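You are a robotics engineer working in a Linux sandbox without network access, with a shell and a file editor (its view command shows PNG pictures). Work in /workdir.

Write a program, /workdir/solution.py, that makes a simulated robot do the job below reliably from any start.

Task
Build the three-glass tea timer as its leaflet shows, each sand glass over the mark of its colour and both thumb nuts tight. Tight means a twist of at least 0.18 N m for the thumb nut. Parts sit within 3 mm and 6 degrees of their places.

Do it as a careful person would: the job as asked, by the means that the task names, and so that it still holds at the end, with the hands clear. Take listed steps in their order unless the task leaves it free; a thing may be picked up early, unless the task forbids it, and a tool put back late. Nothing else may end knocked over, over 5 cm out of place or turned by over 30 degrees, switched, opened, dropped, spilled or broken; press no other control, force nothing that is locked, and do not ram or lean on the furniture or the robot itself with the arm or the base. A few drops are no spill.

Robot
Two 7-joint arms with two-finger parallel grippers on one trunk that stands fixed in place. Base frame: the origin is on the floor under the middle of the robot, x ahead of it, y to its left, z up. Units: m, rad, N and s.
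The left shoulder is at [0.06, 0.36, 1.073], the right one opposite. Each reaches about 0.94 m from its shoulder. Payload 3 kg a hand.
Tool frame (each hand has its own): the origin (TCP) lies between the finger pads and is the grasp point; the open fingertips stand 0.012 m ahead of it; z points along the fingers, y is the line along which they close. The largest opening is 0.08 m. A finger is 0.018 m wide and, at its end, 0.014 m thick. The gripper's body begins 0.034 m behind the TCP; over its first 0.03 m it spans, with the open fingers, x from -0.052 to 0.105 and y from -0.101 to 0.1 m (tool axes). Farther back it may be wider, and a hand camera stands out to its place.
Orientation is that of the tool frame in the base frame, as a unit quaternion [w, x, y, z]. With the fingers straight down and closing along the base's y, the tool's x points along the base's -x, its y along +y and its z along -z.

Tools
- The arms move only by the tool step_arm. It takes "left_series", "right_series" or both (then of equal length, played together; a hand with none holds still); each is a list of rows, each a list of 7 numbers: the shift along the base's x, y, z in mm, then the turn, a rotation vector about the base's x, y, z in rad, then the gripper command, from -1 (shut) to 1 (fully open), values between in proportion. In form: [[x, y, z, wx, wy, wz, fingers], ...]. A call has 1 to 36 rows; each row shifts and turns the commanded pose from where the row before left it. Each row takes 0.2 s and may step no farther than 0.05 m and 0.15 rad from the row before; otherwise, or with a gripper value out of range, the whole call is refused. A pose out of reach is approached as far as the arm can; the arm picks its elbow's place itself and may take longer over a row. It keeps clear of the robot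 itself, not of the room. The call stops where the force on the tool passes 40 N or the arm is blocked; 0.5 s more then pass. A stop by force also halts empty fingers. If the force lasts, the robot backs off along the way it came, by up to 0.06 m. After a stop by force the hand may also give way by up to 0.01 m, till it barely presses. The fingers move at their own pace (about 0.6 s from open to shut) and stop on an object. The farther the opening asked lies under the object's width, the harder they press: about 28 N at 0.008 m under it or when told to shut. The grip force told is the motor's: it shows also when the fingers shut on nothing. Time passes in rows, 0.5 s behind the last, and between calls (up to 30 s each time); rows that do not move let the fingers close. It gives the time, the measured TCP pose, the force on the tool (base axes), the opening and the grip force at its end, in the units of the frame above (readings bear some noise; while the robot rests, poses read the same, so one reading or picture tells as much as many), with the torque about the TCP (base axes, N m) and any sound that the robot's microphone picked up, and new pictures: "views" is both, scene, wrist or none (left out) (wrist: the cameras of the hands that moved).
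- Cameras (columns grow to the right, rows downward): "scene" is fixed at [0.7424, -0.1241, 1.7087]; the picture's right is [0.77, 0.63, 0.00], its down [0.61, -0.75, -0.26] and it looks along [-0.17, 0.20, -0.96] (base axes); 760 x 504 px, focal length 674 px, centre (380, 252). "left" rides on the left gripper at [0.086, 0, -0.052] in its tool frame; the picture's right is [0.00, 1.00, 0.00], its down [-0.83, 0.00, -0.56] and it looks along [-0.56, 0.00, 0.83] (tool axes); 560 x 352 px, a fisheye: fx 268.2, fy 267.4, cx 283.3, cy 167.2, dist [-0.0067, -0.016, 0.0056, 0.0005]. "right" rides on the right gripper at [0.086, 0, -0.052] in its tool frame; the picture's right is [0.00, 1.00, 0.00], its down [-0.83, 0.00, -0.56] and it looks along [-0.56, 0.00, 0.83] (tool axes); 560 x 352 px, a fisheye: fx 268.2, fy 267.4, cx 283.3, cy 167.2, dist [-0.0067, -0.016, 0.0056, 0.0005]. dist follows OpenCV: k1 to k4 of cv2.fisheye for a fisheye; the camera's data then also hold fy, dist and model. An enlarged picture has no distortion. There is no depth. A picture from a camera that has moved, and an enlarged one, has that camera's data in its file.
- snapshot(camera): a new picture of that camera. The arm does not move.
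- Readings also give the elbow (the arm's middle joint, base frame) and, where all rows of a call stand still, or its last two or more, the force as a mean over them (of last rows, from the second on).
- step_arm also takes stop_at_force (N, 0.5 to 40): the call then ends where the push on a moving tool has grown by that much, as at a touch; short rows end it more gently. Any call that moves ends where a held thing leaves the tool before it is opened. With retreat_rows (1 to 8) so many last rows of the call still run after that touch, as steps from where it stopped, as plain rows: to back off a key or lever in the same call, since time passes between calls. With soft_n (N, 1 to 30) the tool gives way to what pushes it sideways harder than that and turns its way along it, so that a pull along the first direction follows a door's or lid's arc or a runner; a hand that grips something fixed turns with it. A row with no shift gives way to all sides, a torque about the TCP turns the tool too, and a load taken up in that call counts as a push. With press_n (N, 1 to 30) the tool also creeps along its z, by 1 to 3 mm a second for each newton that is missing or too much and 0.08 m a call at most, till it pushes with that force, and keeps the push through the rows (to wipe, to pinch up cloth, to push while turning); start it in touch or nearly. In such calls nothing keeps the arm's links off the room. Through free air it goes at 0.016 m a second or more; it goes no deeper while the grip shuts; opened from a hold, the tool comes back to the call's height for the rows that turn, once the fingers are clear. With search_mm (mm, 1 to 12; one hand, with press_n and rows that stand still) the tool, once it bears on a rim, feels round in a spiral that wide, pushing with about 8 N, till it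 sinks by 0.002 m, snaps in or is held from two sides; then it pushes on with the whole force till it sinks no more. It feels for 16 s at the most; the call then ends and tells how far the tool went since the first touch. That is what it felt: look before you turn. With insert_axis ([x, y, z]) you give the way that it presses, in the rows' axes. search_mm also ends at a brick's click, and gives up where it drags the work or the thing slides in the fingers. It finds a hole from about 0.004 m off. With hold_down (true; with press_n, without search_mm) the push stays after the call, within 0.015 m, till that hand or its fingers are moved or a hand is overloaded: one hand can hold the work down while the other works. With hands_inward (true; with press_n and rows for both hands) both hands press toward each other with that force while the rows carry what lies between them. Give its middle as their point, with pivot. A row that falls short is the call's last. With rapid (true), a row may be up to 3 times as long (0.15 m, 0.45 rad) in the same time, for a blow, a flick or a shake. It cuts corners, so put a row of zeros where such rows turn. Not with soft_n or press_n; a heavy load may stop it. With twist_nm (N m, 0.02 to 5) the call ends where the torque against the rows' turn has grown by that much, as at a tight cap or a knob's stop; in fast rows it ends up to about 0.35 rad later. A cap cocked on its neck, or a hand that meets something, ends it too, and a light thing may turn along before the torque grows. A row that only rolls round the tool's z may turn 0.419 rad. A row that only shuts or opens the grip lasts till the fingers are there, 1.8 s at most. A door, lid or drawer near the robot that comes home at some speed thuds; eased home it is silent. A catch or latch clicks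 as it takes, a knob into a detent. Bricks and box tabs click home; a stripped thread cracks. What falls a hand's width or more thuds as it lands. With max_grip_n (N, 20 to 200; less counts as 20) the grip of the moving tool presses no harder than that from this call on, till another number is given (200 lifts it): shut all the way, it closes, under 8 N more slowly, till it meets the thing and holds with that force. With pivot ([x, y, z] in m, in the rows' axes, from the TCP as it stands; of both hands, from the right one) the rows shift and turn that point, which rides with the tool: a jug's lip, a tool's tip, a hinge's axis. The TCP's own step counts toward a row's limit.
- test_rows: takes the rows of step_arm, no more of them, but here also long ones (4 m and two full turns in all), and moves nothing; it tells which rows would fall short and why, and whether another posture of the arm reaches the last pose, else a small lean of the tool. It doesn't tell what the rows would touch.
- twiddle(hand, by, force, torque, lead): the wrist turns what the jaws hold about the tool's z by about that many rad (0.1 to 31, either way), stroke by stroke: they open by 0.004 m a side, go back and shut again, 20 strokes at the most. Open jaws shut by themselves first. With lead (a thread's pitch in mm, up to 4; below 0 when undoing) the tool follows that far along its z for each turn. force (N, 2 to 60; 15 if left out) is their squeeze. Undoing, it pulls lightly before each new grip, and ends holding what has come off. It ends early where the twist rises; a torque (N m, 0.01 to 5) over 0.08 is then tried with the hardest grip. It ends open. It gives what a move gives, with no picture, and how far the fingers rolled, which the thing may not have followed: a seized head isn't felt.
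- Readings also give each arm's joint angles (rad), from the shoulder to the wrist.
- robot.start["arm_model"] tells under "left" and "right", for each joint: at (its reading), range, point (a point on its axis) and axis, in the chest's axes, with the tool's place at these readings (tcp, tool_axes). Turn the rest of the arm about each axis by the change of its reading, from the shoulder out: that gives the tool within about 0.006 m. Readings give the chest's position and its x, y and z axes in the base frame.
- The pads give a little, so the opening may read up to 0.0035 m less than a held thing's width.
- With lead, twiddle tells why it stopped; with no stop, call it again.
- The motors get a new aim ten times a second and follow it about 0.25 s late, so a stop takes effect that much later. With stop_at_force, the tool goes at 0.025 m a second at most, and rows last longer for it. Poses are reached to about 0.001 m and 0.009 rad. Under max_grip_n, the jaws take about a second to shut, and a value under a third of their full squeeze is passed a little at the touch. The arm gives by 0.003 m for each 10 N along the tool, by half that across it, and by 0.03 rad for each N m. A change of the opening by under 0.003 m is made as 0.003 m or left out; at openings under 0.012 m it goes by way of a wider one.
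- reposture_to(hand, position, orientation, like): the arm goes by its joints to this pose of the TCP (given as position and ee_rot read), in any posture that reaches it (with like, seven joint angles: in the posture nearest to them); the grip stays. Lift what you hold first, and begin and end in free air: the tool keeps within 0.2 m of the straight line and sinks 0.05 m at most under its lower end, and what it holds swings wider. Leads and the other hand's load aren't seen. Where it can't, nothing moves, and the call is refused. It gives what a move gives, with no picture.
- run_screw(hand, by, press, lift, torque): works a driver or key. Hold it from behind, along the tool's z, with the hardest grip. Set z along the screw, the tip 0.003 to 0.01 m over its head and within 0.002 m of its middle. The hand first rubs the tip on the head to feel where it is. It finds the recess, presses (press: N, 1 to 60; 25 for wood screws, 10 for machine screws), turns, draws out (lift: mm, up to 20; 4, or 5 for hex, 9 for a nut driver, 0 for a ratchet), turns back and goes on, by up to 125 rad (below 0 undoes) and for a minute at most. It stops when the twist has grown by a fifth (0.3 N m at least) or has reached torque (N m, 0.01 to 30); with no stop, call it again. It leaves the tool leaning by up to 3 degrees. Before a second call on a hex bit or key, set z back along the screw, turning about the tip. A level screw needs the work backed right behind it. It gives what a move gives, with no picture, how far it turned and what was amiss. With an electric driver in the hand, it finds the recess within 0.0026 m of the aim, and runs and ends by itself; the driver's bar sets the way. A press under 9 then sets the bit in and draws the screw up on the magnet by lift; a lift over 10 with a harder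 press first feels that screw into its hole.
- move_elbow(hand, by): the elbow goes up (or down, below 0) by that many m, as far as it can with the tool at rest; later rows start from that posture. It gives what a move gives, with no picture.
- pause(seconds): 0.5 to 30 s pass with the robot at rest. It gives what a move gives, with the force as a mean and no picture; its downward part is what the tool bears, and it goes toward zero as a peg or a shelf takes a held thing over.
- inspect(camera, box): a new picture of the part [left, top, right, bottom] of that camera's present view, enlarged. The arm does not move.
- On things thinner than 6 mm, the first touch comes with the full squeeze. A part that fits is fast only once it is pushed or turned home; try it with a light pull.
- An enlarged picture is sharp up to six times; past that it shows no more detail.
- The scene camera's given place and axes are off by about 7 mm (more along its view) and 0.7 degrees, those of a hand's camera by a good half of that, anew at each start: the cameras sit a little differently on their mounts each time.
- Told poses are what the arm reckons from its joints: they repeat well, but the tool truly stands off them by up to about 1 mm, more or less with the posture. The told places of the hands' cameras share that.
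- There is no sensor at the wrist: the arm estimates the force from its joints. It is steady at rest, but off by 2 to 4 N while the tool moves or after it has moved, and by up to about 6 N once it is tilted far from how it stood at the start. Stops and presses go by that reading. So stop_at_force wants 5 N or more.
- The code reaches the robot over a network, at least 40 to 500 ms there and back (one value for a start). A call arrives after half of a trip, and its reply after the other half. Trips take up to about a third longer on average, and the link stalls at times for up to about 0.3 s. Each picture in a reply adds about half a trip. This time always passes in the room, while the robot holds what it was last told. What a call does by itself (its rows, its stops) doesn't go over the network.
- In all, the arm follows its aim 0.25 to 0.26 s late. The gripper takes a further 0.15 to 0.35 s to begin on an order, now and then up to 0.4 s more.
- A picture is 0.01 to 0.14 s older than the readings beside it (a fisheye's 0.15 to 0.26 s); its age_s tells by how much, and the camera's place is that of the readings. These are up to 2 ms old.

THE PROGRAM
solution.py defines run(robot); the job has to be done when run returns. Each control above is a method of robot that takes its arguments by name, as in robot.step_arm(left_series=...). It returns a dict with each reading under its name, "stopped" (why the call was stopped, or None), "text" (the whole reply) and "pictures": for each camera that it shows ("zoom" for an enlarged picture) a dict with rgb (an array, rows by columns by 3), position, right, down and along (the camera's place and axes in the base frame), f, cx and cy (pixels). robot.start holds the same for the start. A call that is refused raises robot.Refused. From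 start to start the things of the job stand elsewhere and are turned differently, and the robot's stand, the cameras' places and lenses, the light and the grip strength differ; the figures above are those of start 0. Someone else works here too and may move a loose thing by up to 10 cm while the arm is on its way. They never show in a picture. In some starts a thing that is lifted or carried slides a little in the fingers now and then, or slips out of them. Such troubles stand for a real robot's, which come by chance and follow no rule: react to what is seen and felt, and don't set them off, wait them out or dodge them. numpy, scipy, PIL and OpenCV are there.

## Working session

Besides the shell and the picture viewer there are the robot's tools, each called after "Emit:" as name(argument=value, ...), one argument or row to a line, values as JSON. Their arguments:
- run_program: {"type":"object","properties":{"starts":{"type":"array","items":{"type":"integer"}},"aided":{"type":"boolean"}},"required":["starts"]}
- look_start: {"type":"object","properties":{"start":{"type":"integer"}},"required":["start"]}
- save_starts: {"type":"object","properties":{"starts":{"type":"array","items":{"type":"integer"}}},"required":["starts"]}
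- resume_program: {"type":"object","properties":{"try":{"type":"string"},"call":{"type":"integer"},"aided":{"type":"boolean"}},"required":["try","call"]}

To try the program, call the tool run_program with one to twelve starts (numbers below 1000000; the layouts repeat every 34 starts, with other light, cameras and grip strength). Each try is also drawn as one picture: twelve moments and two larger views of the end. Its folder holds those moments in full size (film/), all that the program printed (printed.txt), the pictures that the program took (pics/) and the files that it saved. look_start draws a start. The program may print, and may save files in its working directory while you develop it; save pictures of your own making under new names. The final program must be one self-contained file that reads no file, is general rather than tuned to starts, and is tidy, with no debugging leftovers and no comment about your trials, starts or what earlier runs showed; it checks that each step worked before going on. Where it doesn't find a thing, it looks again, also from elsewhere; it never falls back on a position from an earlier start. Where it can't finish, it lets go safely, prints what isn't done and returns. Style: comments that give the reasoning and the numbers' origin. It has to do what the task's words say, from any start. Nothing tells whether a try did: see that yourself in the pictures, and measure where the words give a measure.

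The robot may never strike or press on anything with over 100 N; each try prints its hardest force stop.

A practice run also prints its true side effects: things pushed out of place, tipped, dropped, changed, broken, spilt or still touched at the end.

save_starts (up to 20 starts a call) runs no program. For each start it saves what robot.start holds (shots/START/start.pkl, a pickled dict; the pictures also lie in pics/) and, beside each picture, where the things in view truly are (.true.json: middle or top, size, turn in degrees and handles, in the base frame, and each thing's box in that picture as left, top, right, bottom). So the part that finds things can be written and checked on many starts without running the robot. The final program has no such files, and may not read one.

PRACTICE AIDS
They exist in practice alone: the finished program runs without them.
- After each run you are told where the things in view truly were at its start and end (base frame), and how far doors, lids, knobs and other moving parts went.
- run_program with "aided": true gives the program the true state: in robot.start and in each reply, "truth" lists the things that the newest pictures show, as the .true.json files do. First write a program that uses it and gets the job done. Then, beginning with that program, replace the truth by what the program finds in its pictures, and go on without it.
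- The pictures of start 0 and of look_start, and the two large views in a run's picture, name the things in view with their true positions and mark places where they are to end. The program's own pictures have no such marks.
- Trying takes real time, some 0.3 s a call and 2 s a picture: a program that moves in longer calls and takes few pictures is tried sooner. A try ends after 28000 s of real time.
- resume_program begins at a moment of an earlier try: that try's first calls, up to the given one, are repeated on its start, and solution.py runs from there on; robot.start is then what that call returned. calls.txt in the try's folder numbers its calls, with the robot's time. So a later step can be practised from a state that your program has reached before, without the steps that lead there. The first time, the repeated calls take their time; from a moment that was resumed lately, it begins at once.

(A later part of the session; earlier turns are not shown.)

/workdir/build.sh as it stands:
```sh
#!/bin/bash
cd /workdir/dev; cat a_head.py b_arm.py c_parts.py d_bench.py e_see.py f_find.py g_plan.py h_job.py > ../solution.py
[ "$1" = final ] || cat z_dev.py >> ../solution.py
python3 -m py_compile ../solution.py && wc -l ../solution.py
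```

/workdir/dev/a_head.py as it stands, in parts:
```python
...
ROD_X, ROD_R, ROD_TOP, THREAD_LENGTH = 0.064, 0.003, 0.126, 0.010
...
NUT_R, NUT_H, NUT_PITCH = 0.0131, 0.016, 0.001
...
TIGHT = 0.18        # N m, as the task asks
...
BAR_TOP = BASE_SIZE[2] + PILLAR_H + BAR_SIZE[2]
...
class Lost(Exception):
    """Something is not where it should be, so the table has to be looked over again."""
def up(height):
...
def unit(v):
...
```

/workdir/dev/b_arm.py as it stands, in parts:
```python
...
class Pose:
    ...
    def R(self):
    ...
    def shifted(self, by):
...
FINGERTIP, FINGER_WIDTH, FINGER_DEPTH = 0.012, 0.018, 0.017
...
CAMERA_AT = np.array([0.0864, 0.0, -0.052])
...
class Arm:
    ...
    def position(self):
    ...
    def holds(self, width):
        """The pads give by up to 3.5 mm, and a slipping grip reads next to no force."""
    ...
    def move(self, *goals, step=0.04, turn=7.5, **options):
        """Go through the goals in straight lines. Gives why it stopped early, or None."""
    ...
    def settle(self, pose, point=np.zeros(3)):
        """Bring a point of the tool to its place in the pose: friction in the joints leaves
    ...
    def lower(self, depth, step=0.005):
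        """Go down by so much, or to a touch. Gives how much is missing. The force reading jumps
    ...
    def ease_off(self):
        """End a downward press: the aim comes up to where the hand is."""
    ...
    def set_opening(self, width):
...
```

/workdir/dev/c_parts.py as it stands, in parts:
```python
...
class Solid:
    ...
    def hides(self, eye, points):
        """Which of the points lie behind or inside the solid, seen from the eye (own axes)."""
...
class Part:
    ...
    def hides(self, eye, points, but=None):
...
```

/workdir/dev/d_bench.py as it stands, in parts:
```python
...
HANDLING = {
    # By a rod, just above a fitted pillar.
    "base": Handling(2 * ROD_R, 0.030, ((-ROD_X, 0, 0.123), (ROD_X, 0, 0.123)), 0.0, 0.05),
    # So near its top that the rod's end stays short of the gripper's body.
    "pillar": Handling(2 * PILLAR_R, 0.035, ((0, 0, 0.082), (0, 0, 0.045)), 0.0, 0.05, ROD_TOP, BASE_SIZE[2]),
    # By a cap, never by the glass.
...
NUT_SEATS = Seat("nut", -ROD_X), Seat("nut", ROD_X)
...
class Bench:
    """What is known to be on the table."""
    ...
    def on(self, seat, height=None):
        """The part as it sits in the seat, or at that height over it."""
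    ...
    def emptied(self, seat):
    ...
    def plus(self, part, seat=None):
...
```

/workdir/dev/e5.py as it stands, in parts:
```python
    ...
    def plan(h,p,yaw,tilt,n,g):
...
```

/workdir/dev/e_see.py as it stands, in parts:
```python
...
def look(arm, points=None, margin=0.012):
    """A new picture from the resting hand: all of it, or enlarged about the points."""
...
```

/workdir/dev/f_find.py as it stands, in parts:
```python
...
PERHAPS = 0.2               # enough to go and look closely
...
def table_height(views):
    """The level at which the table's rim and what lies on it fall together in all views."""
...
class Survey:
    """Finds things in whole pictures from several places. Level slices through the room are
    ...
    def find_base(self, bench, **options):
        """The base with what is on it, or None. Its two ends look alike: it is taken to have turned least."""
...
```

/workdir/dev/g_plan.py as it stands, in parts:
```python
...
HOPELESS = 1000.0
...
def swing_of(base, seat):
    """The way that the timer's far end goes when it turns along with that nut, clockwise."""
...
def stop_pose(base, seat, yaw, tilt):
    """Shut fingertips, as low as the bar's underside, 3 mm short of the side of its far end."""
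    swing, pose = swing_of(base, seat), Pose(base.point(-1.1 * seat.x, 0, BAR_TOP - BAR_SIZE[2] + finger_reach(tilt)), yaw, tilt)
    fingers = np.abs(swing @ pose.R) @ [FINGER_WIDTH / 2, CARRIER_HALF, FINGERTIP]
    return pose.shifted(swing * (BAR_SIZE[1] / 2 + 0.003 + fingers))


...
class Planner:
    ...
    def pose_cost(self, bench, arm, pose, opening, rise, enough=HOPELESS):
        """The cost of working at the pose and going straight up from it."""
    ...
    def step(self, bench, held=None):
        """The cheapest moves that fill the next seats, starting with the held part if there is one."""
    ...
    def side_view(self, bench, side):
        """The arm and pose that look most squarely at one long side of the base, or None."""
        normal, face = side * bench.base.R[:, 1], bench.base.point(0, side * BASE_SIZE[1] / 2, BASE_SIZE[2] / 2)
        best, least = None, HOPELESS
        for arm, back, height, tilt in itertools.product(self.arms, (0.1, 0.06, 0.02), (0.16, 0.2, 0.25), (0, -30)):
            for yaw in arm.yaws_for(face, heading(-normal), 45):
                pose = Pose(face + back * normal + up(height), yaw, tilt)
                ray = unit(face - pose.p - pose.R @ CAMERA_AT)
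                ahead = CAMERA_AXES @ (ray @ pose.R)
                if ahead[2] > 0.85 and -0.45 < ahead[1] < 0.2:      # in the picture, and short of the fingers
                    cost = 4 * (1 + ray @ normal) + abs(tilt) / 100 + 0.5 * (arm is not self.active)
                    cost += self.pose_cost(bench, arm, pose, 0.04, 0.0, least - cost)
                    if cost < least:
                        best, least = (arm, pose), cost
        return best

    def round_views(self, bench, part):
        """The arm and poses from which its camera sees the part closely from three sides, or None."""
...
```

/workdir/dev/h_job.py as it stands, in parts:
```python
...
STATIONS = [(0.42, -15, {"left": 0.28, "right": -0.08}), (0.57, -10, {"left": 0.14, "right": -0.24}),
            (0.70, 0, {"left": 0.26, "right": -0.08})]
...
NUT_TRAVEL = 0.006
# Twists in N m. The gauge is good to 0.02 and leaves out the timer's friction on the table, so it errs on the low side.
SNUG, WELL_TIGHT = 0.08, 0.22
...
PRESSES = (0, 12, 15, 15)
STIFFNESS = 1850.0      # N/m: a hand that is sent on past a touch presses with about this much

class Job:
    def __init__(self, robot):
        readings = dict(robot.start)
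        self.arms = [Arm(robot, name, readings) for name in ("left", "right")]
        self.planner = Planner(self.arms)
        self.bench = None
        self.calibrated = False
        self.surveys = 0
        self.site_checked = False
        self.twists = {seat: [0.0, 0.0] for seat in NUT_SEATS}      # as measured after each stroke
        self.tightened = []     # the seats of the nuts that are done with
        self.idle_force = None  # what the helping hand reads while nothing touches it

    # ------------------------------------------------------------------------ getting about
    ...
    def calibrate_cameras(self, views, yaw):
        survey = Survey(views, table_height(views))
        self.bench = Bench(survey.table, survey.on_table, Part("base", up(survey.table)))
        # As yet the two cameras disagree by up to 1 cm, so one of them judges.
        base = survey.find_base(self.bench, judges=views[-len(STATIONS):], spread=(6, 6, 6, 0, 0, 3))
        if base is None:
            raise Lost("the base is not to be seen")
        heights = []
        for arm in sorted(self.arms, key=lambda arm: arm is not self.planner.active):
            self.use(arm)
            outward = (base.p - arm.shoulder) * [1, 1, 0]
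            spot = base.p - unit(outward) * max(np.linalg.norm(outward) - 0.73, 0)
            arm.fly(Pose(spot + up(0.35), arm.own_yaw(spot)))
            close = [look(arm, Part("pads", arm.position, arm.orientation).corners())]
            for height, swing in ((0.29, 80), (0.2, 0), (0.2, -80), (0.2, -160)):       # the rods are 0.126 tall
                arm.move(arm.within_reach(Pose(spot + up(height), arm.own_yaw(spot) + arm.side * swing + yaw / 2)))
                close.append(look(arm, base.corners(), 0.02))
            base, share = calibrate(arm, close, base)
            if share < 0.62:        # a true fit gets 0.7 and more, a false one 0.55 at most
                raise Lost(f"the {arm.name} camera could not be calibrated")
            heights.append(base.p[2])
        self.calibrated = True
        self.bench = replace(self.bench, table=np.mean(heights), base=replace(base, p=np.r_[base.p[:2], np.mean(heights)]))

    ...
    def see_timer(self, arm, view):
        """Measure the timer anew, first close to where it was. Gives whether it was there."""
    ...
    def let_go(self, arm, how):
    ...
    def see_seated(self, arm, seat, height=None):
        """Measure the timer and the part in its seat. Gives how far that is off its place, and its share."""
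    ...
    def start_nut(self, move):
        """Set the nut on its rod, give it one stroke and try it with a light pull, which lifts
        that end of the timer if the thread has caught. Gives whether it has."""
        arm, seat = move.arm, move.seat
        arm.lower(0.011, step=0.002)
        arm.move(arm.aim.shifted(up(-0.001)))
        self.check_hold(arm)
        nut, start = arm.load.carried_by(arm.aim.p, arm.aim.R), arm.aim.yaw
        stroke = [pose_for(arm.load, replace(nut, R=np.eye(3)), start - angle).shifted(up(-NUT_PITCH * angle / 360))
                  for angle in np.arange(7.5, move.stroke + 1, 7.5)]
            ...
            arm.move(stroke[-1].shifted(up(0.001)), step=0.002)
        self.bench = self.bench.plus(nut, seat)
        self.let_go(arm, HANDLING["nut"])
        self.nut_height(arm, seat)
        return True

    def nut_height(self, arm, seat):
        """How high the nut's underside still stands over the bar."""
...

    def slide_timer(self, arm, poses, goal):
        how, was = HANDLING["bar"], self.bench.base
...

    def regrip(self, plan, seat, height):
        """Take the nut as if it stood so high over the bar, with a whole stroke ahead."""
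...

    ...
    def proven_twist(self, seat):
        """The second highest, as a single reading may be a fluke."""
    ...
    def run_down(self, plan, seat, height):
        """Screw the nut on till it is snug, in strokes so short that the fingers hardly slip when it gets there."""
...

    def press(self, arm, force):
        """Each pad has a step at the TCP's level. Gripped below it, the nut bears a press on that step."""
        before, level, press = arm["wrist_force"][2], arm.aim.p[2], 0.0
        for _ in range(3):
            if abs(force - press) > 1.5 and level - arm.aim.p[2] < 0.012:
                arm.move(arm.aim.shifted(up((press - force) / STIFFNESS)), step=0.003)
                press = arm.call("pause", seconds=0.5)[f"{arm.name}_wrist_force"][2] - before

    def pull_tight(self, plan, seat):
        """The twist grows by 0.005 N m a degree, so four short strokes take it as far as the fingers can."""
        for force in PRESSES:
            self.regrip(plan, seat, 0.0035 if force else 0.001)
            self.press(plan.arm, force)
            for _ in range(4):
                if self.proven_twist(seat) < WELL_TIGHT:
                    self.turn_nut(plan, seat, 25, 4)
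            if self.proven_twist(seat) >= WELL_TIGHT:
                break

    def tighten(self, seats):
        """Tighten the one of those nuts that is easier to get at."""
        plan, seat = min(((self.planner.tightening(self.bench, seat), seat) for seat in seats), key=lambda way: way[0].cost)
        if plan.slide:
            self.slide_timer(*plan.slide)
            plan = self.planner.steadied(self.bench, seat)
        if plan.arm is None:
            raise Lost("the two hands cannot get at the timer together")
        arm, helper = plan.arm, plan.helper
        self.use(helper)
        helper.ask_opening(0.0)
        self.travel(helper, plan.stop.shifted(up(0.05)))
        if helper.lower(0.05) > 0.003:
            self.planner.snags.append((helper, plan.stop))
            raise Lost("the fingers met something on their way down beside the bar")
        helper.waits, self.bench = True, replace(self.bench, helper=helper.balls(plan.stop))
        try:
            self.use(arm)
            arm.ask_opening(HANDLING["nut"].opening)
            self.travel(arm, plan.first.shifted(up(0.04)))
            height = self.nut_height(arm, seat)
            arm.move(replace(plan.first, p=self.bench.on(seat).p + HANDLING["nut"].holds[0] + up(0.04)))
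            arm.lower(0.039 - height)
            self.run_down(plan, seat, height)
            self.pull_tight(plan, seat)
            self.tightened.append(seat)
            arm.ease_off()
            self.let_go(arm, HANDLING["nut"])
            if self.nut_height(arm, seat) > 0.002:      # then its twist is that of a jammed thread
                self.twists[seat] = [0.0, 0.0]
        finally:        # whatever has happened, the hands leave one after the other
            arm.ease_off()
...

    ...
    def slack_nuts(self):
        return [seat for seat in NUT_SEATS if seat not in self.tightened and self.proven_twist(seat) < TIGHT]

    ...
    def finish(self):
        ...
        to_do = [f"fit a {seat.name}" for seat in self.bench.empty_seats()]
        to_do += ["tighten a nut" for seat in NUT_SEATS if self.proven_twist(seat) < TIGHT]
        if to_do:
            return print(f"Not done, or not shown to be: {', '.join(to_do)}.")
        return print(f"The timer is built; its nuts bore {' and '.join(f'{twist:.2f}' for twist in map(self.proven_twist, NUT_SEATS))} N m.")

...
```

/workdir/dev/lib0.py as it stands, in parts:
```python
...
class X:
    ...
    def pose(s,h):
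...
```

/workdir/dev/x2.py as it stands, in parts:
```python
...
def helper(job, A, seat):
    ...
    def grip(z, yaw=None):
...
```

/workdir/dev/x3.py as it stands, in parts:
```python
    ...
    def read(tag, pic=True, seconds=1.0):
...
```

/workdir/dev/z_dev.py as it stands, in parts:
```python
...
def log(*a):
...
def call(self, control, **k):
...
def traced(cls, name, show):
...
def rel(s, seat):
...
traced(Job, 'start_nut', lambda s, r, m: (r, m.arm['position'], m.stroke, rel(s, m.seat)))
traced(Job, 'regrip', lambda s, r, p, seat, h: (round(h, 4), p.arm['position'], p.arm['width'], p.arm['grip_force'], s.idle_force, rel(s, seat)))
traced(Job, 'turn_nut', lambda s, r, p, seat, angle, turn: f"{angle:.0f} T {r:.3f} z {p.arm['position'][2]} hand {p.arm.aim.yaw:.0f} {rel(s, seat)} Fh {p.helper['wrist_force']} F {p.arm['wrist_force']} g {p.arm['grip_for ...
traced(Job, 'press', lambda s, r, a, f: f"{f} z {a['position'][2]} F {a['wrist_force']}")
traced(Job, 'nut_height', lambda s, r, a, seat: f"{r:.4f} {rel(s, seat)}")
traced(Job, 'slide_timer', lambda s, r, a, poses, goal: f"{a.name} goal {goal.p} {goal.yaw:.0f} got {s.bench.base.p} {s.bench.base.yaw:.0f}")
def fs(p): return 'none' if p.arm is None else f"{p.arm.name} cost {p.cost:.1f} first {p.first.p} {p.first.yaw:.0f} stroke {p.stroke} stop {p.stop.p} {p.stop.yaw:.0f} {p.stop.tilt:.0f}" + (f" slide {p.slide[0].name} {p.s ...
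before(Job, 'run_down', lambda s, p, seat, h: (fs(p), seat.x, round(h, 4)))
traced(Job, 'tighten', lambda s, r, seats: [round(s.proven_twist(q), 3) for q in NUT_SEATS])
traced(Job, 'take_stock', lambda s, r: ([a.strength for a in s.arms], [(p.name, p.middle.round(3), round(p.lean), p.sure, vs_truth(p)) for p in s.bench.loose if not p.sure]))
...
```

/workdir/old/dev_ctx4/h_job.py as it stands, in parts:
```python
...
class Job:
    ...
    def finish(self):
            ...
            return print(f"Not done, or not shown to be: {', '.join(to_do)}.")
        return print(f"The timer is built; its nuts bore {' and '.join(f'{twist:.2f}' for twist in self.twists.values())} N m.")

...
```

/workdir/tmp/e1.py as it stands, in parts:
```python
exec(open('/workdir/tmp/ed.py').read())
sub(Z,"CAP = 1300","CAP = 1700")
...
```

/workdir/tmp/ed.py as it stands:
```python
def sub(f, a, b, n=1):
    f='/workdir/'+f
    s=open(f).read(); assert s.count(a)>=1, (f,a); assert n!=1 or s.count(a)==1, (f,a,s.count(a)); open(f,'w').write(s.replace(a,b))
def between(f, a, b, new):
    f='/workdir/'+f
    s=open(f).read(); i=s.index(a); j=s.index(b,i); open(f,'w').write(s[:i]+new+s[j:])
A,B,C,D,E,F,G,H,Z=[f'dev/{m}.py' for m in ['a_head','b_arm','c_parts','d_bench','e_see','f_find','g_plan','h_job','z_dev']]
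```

View /workdir/tmp/m.png

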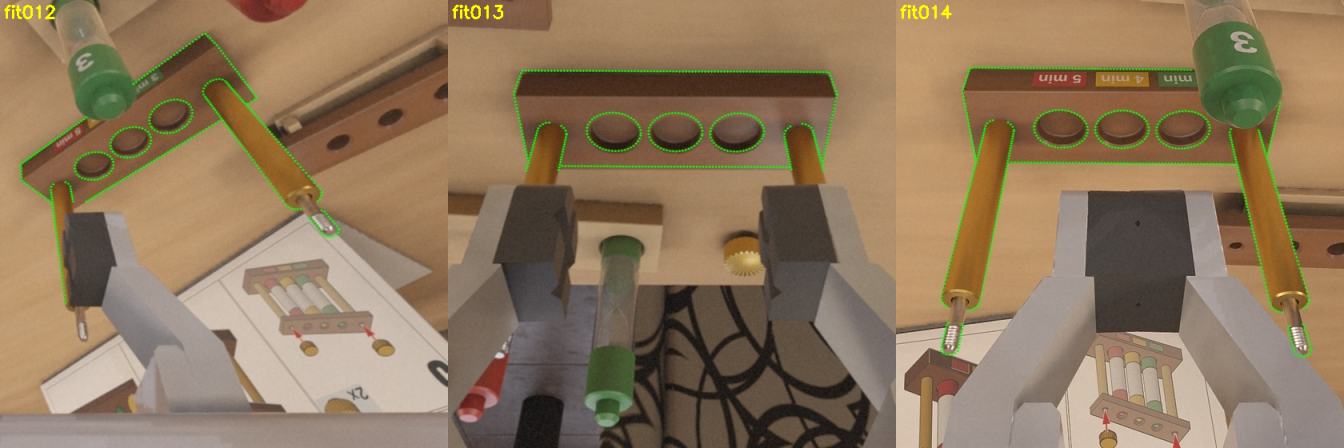

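```bash
cd /workdir; cat > tmp/e2.py <<'EOF'
exec(open('/workdir/tmp/ed.py').read())
between(H,"# Twists in N m. The gauge","STIFFNESS",'''WELL_TIGHT = 0.22       # N m: the gauge is good to 0.04
# How hard (N) the hand presses down in each of the last strokes. A thread that has caught late takes up the first
# three. The fingers slip at 0.01 N m for each N of their grip, so a weak hand gets the nut tight only if it presses too.
PRESSES = (0, 0, 0, 12, 15, 15, 15, 15)
''')
sub(H,'''        self.twists = {seat: [0.0, 0.0] for seat in NUT_SEATS}      # as measured after each stroke
        self.tightened = []     # the seats of the nuts that are done with
        self.idle_force = None  # what the helping hand reads while nothing touches it
''','''        self.slack = {}         # for each nut's seat: how high the nut stands over the bar, by the count of its turns
        self.twists = {}        # and, once it is done with, the twist that it was shown to bear
''')
sub(H,'''        self.bench = self.bench.plus(nut, seat)
        self.let_go(arm, HANDLING["nut"])
        self.nut_height(arm, seat)
        return True
''','''        self.bench, self.slack[seat] = self.bench.plus(nut, seat), NUT_TRAVEL - NUT_PITCH * move.stroke / 360
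        self.let_go(arm, HANDLING["nut"])
        self.check_nut(arm, seat)
        return True
''')
between(H,"    def nut_height","    def slide_timer",'''    def check_nut(self, arm, seat):
        """The camera tells its height to 0.7 mm only, so the count stands unless the two plainly disagree."""
        offset, share = self.see_seated(arm, seat, BAR_TOP + NUT_TRAVEL / 2)
        if share < PERHAPS:
            self.bench = self.bench.emptied(seat)
            raise Lost("there is no nut on the rod")
        if abs(offset[2] - self.slack[seat]) > 0.002:
            self.slack[seat] = np.clip(offset[2] - 0.0007, 0, NUT_TRAVEL)

''')
between(H,"    def regrip","    def tighten",'''    def press(self, arm, force):
        """Each pad has a step at the TCP's level. Gripped below it, the nut bears a press on that step."""
        before, level, press = arm["wrist_force"][2], arm.aim.p[2], 0.0
        for _ in range(3):
            if abs(force - press) > 1.5 and level - arm.aim.p[2] < 0.012:
                arm.move(arm.aim.shifted(up((press - force) / STIFFNESS)), step=0.003)
                press = arm.call("pause", seconds=0.5)[f"{arm.name}_wrist_force"][2] - before

    def stroke(self, plan, seat, angle, turn, press=0):
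        """Grip the nut, turn it and let go. Gives the twist at the end. The wrist's own reading is far too coarse, but
        the helper feels how the timer's far end presses on it, a known lever away. What it reads jumps by 1 or 2 N now
        and then, so only a push counts that has come with the stroke and goes with the grip."""
        arm, grasp = plan.arm, self.bench.on(seat).p + HANDLING["nut"].holds[0]
        arm.move(replace(arm.aim, yaw=plan.first.yaw), turn=20)
        arm.settle(replace(plan.first, p=grasp + up(self.slack[seat] + (0.0035 if press else 0.001))))
        forces = [plan.helper["wrist_force"]]
        arm.set_opening(0.0)
        if not arm.holds(HANDLING["nut"].width):
            raise Lost("the nut was not caught")
        self.press(arm, press)
        advance = min(NUT_PITCH * angle / 360, self.slack[seat])
        stop = arm.move(replace(arm.aim.shifted(up(-advance)), yaw=arm.aim.yaw - angle), turn=turn)
        if stop or arm.position[2] - FINGERTIP < self.bench.table + BAR_TOP + 0.001:      # on the bar, they would turn that instead
            raise Lost(f"the fingers did not stay on the nut ({stop or 'they slid down'})")
        self.slack[seat] -= advance
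        forces.append(plan.helper["wrist_force"])
        arm.ease_off()
        arm.set_opening(0.036)
        before, during, after = np.array([*forces, plan.helper["wrist_force"]]) @ swing_of(self.bench.base, seat)
        return 2 * ROD_X * (during - max(before, after))

    def screw_home(self, plan, seat):
        """Long strokes while the nut runs free. Then short ones, as slipping fingers work it aside; its twist
        grows by 0.005 N m a degree. Gives the second highest twist, as a single one may be a fluke."""
        while self.slack[seat] > NUT_PITCH / 8:
            self.stroke(plan, seat, min(plan.stroke, 360 * self.slack[seat] / NUT_PITCH), 15)
        twists = [0.0, 0.0]
        for press in PRESSES:
            if twists[-2] < WELL_TIGHT:
                self.see_timer(plan.arm, look(plan.arm))
                twists = sorted([*twists, self.stroke(plan, seat, 100, 5, press)])
        return twists[-2]

''')
sub(H,'''            height = self.nut_height(arm, seat)
            arm.move(replace(plan.first, p=self.bench.on(seat).p + HANDLING["nut"].holds[0] + up(0.04)))
            arm.lower(0.039 - height)
            self.run_down(plan, seat, height)
            self.pull_tight(plan, seat)
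            self.tightened.append(seat)
            arm.ease_off()
            self.let_go(arm, HANDLING["nut"])
            if self.nut_height(arm, seat) > 0.002:      # then its twist is that of a jammed thread
                self.twists[seat] = [0.0, 0.0]
''','''            self.check_nut(arm, seat)
            arm.move(replace(plan.first, p=self.bench.on(seat).p + HANDLING["nut"].holds[0] + up(0.04)))
            arm.lower(0.039 - self.slack[seat])
            twist = self.screw_home(plan, seat)
            self.let_go(arm, HANDLING["nut"])
            self.check_nut(arm, seat)
            if self.slack[seat] > NUT_PITCH:
                raise Lost("the nut has not come down on the bar")
            self.twists[seat] = twist
''')
sub(H,"return [seat for seat in NUT_SEATS if seat not in self.tightened and self.proven_twist(seat) < TIGHT]","return [seat for seat in NUT_SEATS if seat not in self.twists]")
sub(H,'''for seat in NUT_SEATS if self.proven_twist(seat) < TIGHT]
        if to_do''','''for seat in NUT_SEATS if self.twists.get(seat, 0.0) < TIGHT]
        if to_do''')
sub(H,"for twist in map(self.proven_twist, NUT_SEATS))","for twist in self.twists.values())")
sub(G,"3 mm short of the side of its far end","6 mm short of the side of its far end")
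sub(G,"BAR_SIZE[1] / 2 + 0.003 + fingers","BAR_SIZE[1] / 2 + 0.006 + fingers")
# marks not hidden
sub(G,'''                ray = unit(face - pose.p - pose.R @ CAMERA_AT)
''','''                eye = pose.p + pose.R @ CAMERA_AT
                ray = unit(face - eye)
''')
sub(G,'''                    cost += self.pose_cost(bench, arm, pose, 0.04, 0.0, least - cost)
                    if cost < least:
                        best, least = (arm, pose), cost
        return best

    def round''','''                    cost += 10 * np.any([thing.hides(eye, marks) for thing in (*bench.loose, *bench.fixtures)], axis=0).mean()
                    cost += self.pose_cost(bench, arm, pose, 0.04, 0.0, least - cost)
                    if cost < least:
                        best, least = (arm, pose), cost
        return best

    def round''')
sub(G,'''        best, least = None, HOPELESS
        for arm, back, height, tilt''','''        marks = face + np.outer(np.linspace(-0.045, 0.045, 10), bench.base.R[:, 0])
        best, least = None, HOPELESS
        for arm, back, height, tilt''')
sub(G,"that look most squarely at one long side of the base, or None.","that look most squarely and freely at one long side of the base, or None.")
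# false base
sub(H,'''        survey = Survey(views, table_height(views))
        self.bench = Bench(survey.table, survey.on_table, Part("base", up(survey.table)))
        # As yet the two cameras disagree by up to 1 cm, so one of them judges.
        base = survey.find_base(self.bench, judges=views[-len(STATIONS):], spread=(6, 6, 6, 0, 0, 3))
''','''        survey, decoys = Survey(views, table_height(views)), self.bench.decoys if self.bench else ()
        self.bench = Bench(survey.table, survey.on_table, Part("base", up(survey.table)))
        # As yet the two cameras disagree by up to 1 cm, so one of them judges.
        base = survey.find_base(self.bench, judges=views[-len(STATIONS):], spread=(6, 6, 6, 0, 0, 3), decoys=decoys)
''')
sub(H,'''0.55 at most
                raise''','''0.55 at most
                self.bench = replace(self.bench, decoys=(base,))
                raise''')
between(Z,"traced(Job, 'regrip'","traced(Job, 'press'",'''def stroke_show(s, r, p, seat, angle, turn, press=0):
    return f"{angle:.0f} P{press} T {r:.3f} slack {s.slack[seat]:.4f} z {p.arm['position'][2]} {rel(s, seat)} Fh {p.helper['wrist_force']} g {STATE.get('g')}"
traced(Job, 'stroke', stroke_show)
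''')
sub(Z,'''traced(Job, 'press', lambda s, r, a, f: f"{f} z {a['position'][2]} F {a['wrist_force']}")''','''_press = Job.press
def press(s, a, f):
    _press(s, a, f); STATE['g'] = a['grip_force']
    if f: log('press', f"{f} z {a['position'][2]} F {a['wrist_force']}")
Job.press = press''')
sub(Z,'''traced(Job, 'nut_height', lambda s, r, a, seat: f"{r:.4f} {rel(s, seat)}")''','''traced(Job, 'check_nut', lambda s, r, a, seat: f"{s.slack[seat]:.4f} {rel(s, seat)}")''')
sub(Z,"before(Job, 'run_down', lambda s, p, seat, h: (fs(p), seat.x, round(h, 4)))","before(Job, 'screw_home', lambda s, p, seat: (fs(p), seat.x))")
sub(Z,"[round(s.proven_twist(q), 3) for q in NUT_SEATS]","s.twists.values()")
EOF
python3 tmp/e2.py; ./build.sh; for s in 0 6 18; do echo == $s; grep "PRINT\|examine\|rest[0-9]\|> pick\|> put_down\|\] take_stock" runs/022_start$s/log.txt | cut -c1-250 | grep -A4 "PRINT Look"; done
```

```text
2276 ../solution.py
== 0
[56 #40] PRINT Looking again: the right camera could not be calibrated.
[150 #99] take_stock ([22.1, 19.1], []) cpu 14
[150 #99] > pick left pillar [0.7673 0.1489 0.7873] lean 0 -> Seat(kind='pillar', x=0.064, colour='') tilt 0>0 yaw -15>-42 cost 0.4
[214 #129] > pick left pillar [0.8344 0.1679 0.7873] lean 0 -> Seat(kind='pillar', x=-0.064, colour='') tilt 12>12 yaw -15>-27 cost 0.7
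[233 #141] PRINT Looking again: the pillar is not in the fingers.
[267 #166] take_stock ([22.1, 19.1], [('pillar', array([0.662, 0.097, 0.787]), 0, False, 'err [-1.5 -0.6 12.3]')]) cpu 9
[267 #166] > examine ('pillar', array([0.6625, 0.0974, 0.7873]), 0)
[290 #175]    rest7 pillar [0.6625 0.0974 0.7873] lean 0 -> (array([0.6643, 0.0979, 0.7753]), 'lean 0', 'err [ 0.3 -0.1  0.3]') cpu 2
[290 #175] > pick right pillar [0.6643 0.0979 0.7753] lean 0 -> Seat(kind='pillar', x=-0.064, colour='') tilt 0>0 yaw -7>33 cost 0.8
--
[350 #216] PRINT Looking again: the green glass is not in the fingers.
[385 #241] take_stock ([22.1, 19.1], [('green glass', array([0.469, 0.004, 0.754]), 78, False, 'err [ 5.3 -7.   2.7] tilt 103')]) cpu 13
[385 #241] > examine ('green glass', array([0.4693, 0.004 , 0.7537]), 78)
[413 #250]    rest15 green glass [0.4693 0.004  0.7537] lean 78 -> (array([0.4637, 0.0108, 0.7515]), 'lean 103', 'err [-0.3 -0.2  0.5] tilt 103') cpu 3
[413 #250] > pick right green glass [0.4637 0.0108 0.7515] lean 103 -> (array([0.332 , 0.192 , 0.7423]), 90) tilt -20>-32 yaw -55>150 cost 7.7
--
[510 #300] PRINT Looking again: the green glass is not where it was.
[546 #325] take_stock ([22.1, 19.1], [('green glass', array([0.319, 0.129, 0.744]), 90, False, 'err [ 0.  -1.5  2.4] tilt 90')]) cpu 12
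[546 #325] > examine ('green glass', array([0.319 , 0.1285, 0.7444]), 90)
[583 #338]    rest22 green glass [0.319  0.1285 0.7444] lean 90 -> (array([0.3192, 0.1303, 0.7423]), 'lean 90', 'err [0.2 0.3 0.3] tilt 90') cpu 3
[583 #338] > pick right base [0.6232 0.0182 0.7301] lean 0 -> (array([0.68  , 0.084 , 0.7303]), 0) tilt 0>0 yaw 3>30 cost 0.0
--
[678 #384] PRINT Looking again: the green glass is not in the fingers.
[714 #409] take_stock ([22.1, 19.1], [('green glass', array([ 0.611, -0.016,  0.742]), 90, False, 'err [-0.3 -0.6  0.4] tilt 90')]) cpu 14
[714 #409] > examine ('green glass', array([ 0.6107, -0.0156,  0.7424]), 90)
[742 #418]    rest27 green glass [ 0.6107 -0.0156  0.7424] lean 90 -> (array([ 0.61  , -0.0155,  0.7423]), 'lean 90', 'err [-1.  -0.5  0.3] tilt 90') cpu 3
[742 #418] > pick right green glass [ 0.61   -0.0155  0.7423] lean 90 -> Seat(kind='glass', x=-0.032, colour='green') tilt -50>40 yaw -59>89 cost 3.5
== 6
[182 #96] PRINT Looking again: the pillar is not in the fingers.
[220 #121] take_stock ([27.7, 31.3], [('pillar', array([0.854, 0.132, 0.787]), 0, False, 'err [ 0.  -1.2  0.3]')]) cpu 9
[220 #121] > examine ('pillar', array([0.854 , 0.1318, 0.7873]), 0)
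[253 #134]    rest7 pillar [0.854  0.1318 0.7873] lean 0 -> (array([0.8533, 0.1316, 0.7874]), 'lean 180', 'err [-0.7 -1.4  0.4]') cpu 2
[253 #134] > pick left pillar [0.8533 0.1316 0.7874] lean 180 -> Seat(kind='pillar', x=0.064, colour='') tilt 20>20 yaw -13>1 cost 0.9
--
[577 #316] PRINT Looking again: the nut is not in the fingers.
[614 #341] take_stock ([27.7, 31.3], [('nut', array([0.796, 0.033, 0.738]), 0, False, 'err [-2.3 -0.2  0.3] tilt 180')]) cpu 6
[614 #341] > examine ('nut', array([0.7957, 0.0328, 0.7383]), 0)
[635 #350]    rest41 nut [0.7957 0.0328 0.7383] lean 0 -> (array([0.7977, 0.0317, 0.7383]), 'lean 180', 'err [-0.3 -1.3  0.3] tilt 180') cpu 2
[635 #350] > pick right nut [0.7977 0.0317 0.7383] lean 180 -> (array([ 0.608 , -0.048 ,  0.7451]), 110) tilt 28>-42 yaw 59>-30 cost 4.3
== 18
[124 #71] PRINT Looking again: the pillar is not in the fingers.
[162 #96] take_stock ([20.3, 20.9], [('pillar', array([0.746, 0.074, 0.787]), 0, False, 'err [ 1.   0.8 12.3]')]) cpu 10
[162 #96] > examine ('pillar', array([0.746 , 0.0738, 0.7873]), 0)
[196 #109]    rest2 pillar [0.746  0.0738 0.7873] lean 0 -> (array([0.7452, 0.0737, 0.7753]), 'lean 180', 'err [0.2 0.7 0.3]') cpu 2
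[196 #109] > pick left pillar [0.8951 0.1167 0.7873] lean 0 -> Seat(kind='pillar', x=-0.064, colour='') tilt -38>-38 yaw -195>-33 cost 1.5
--
[430 #259] PRINT Looking again: the bar is not in the fingers.
[466 #284] take_stock ([20.3, 20.9], [('bar', array([0.39 , 0.098, 0.751]), 0, False, 'err [ 1.5 -0.6  0.3] 0.2')]) cpu 9
[466 #284] > examine ('bar', array([0.3895, 0.0984, 0.7513]), 0)
[490 #293]    rest30 bar [0.3895 0.0984 0.7513] lean 0 -> (array([0.3889, 0.0988, 0.7506]), 'lean 0', 'err [ 0.9 -0.2 -0.4] 0.3') cpu 2
[490 #293] > pick right bar [0.3889 0.0988 0.7506] lean 0 -> Seat(kind='bar', x=0.0, colour='') tilt 0>0 yaw 22>11 cost 0.3
```

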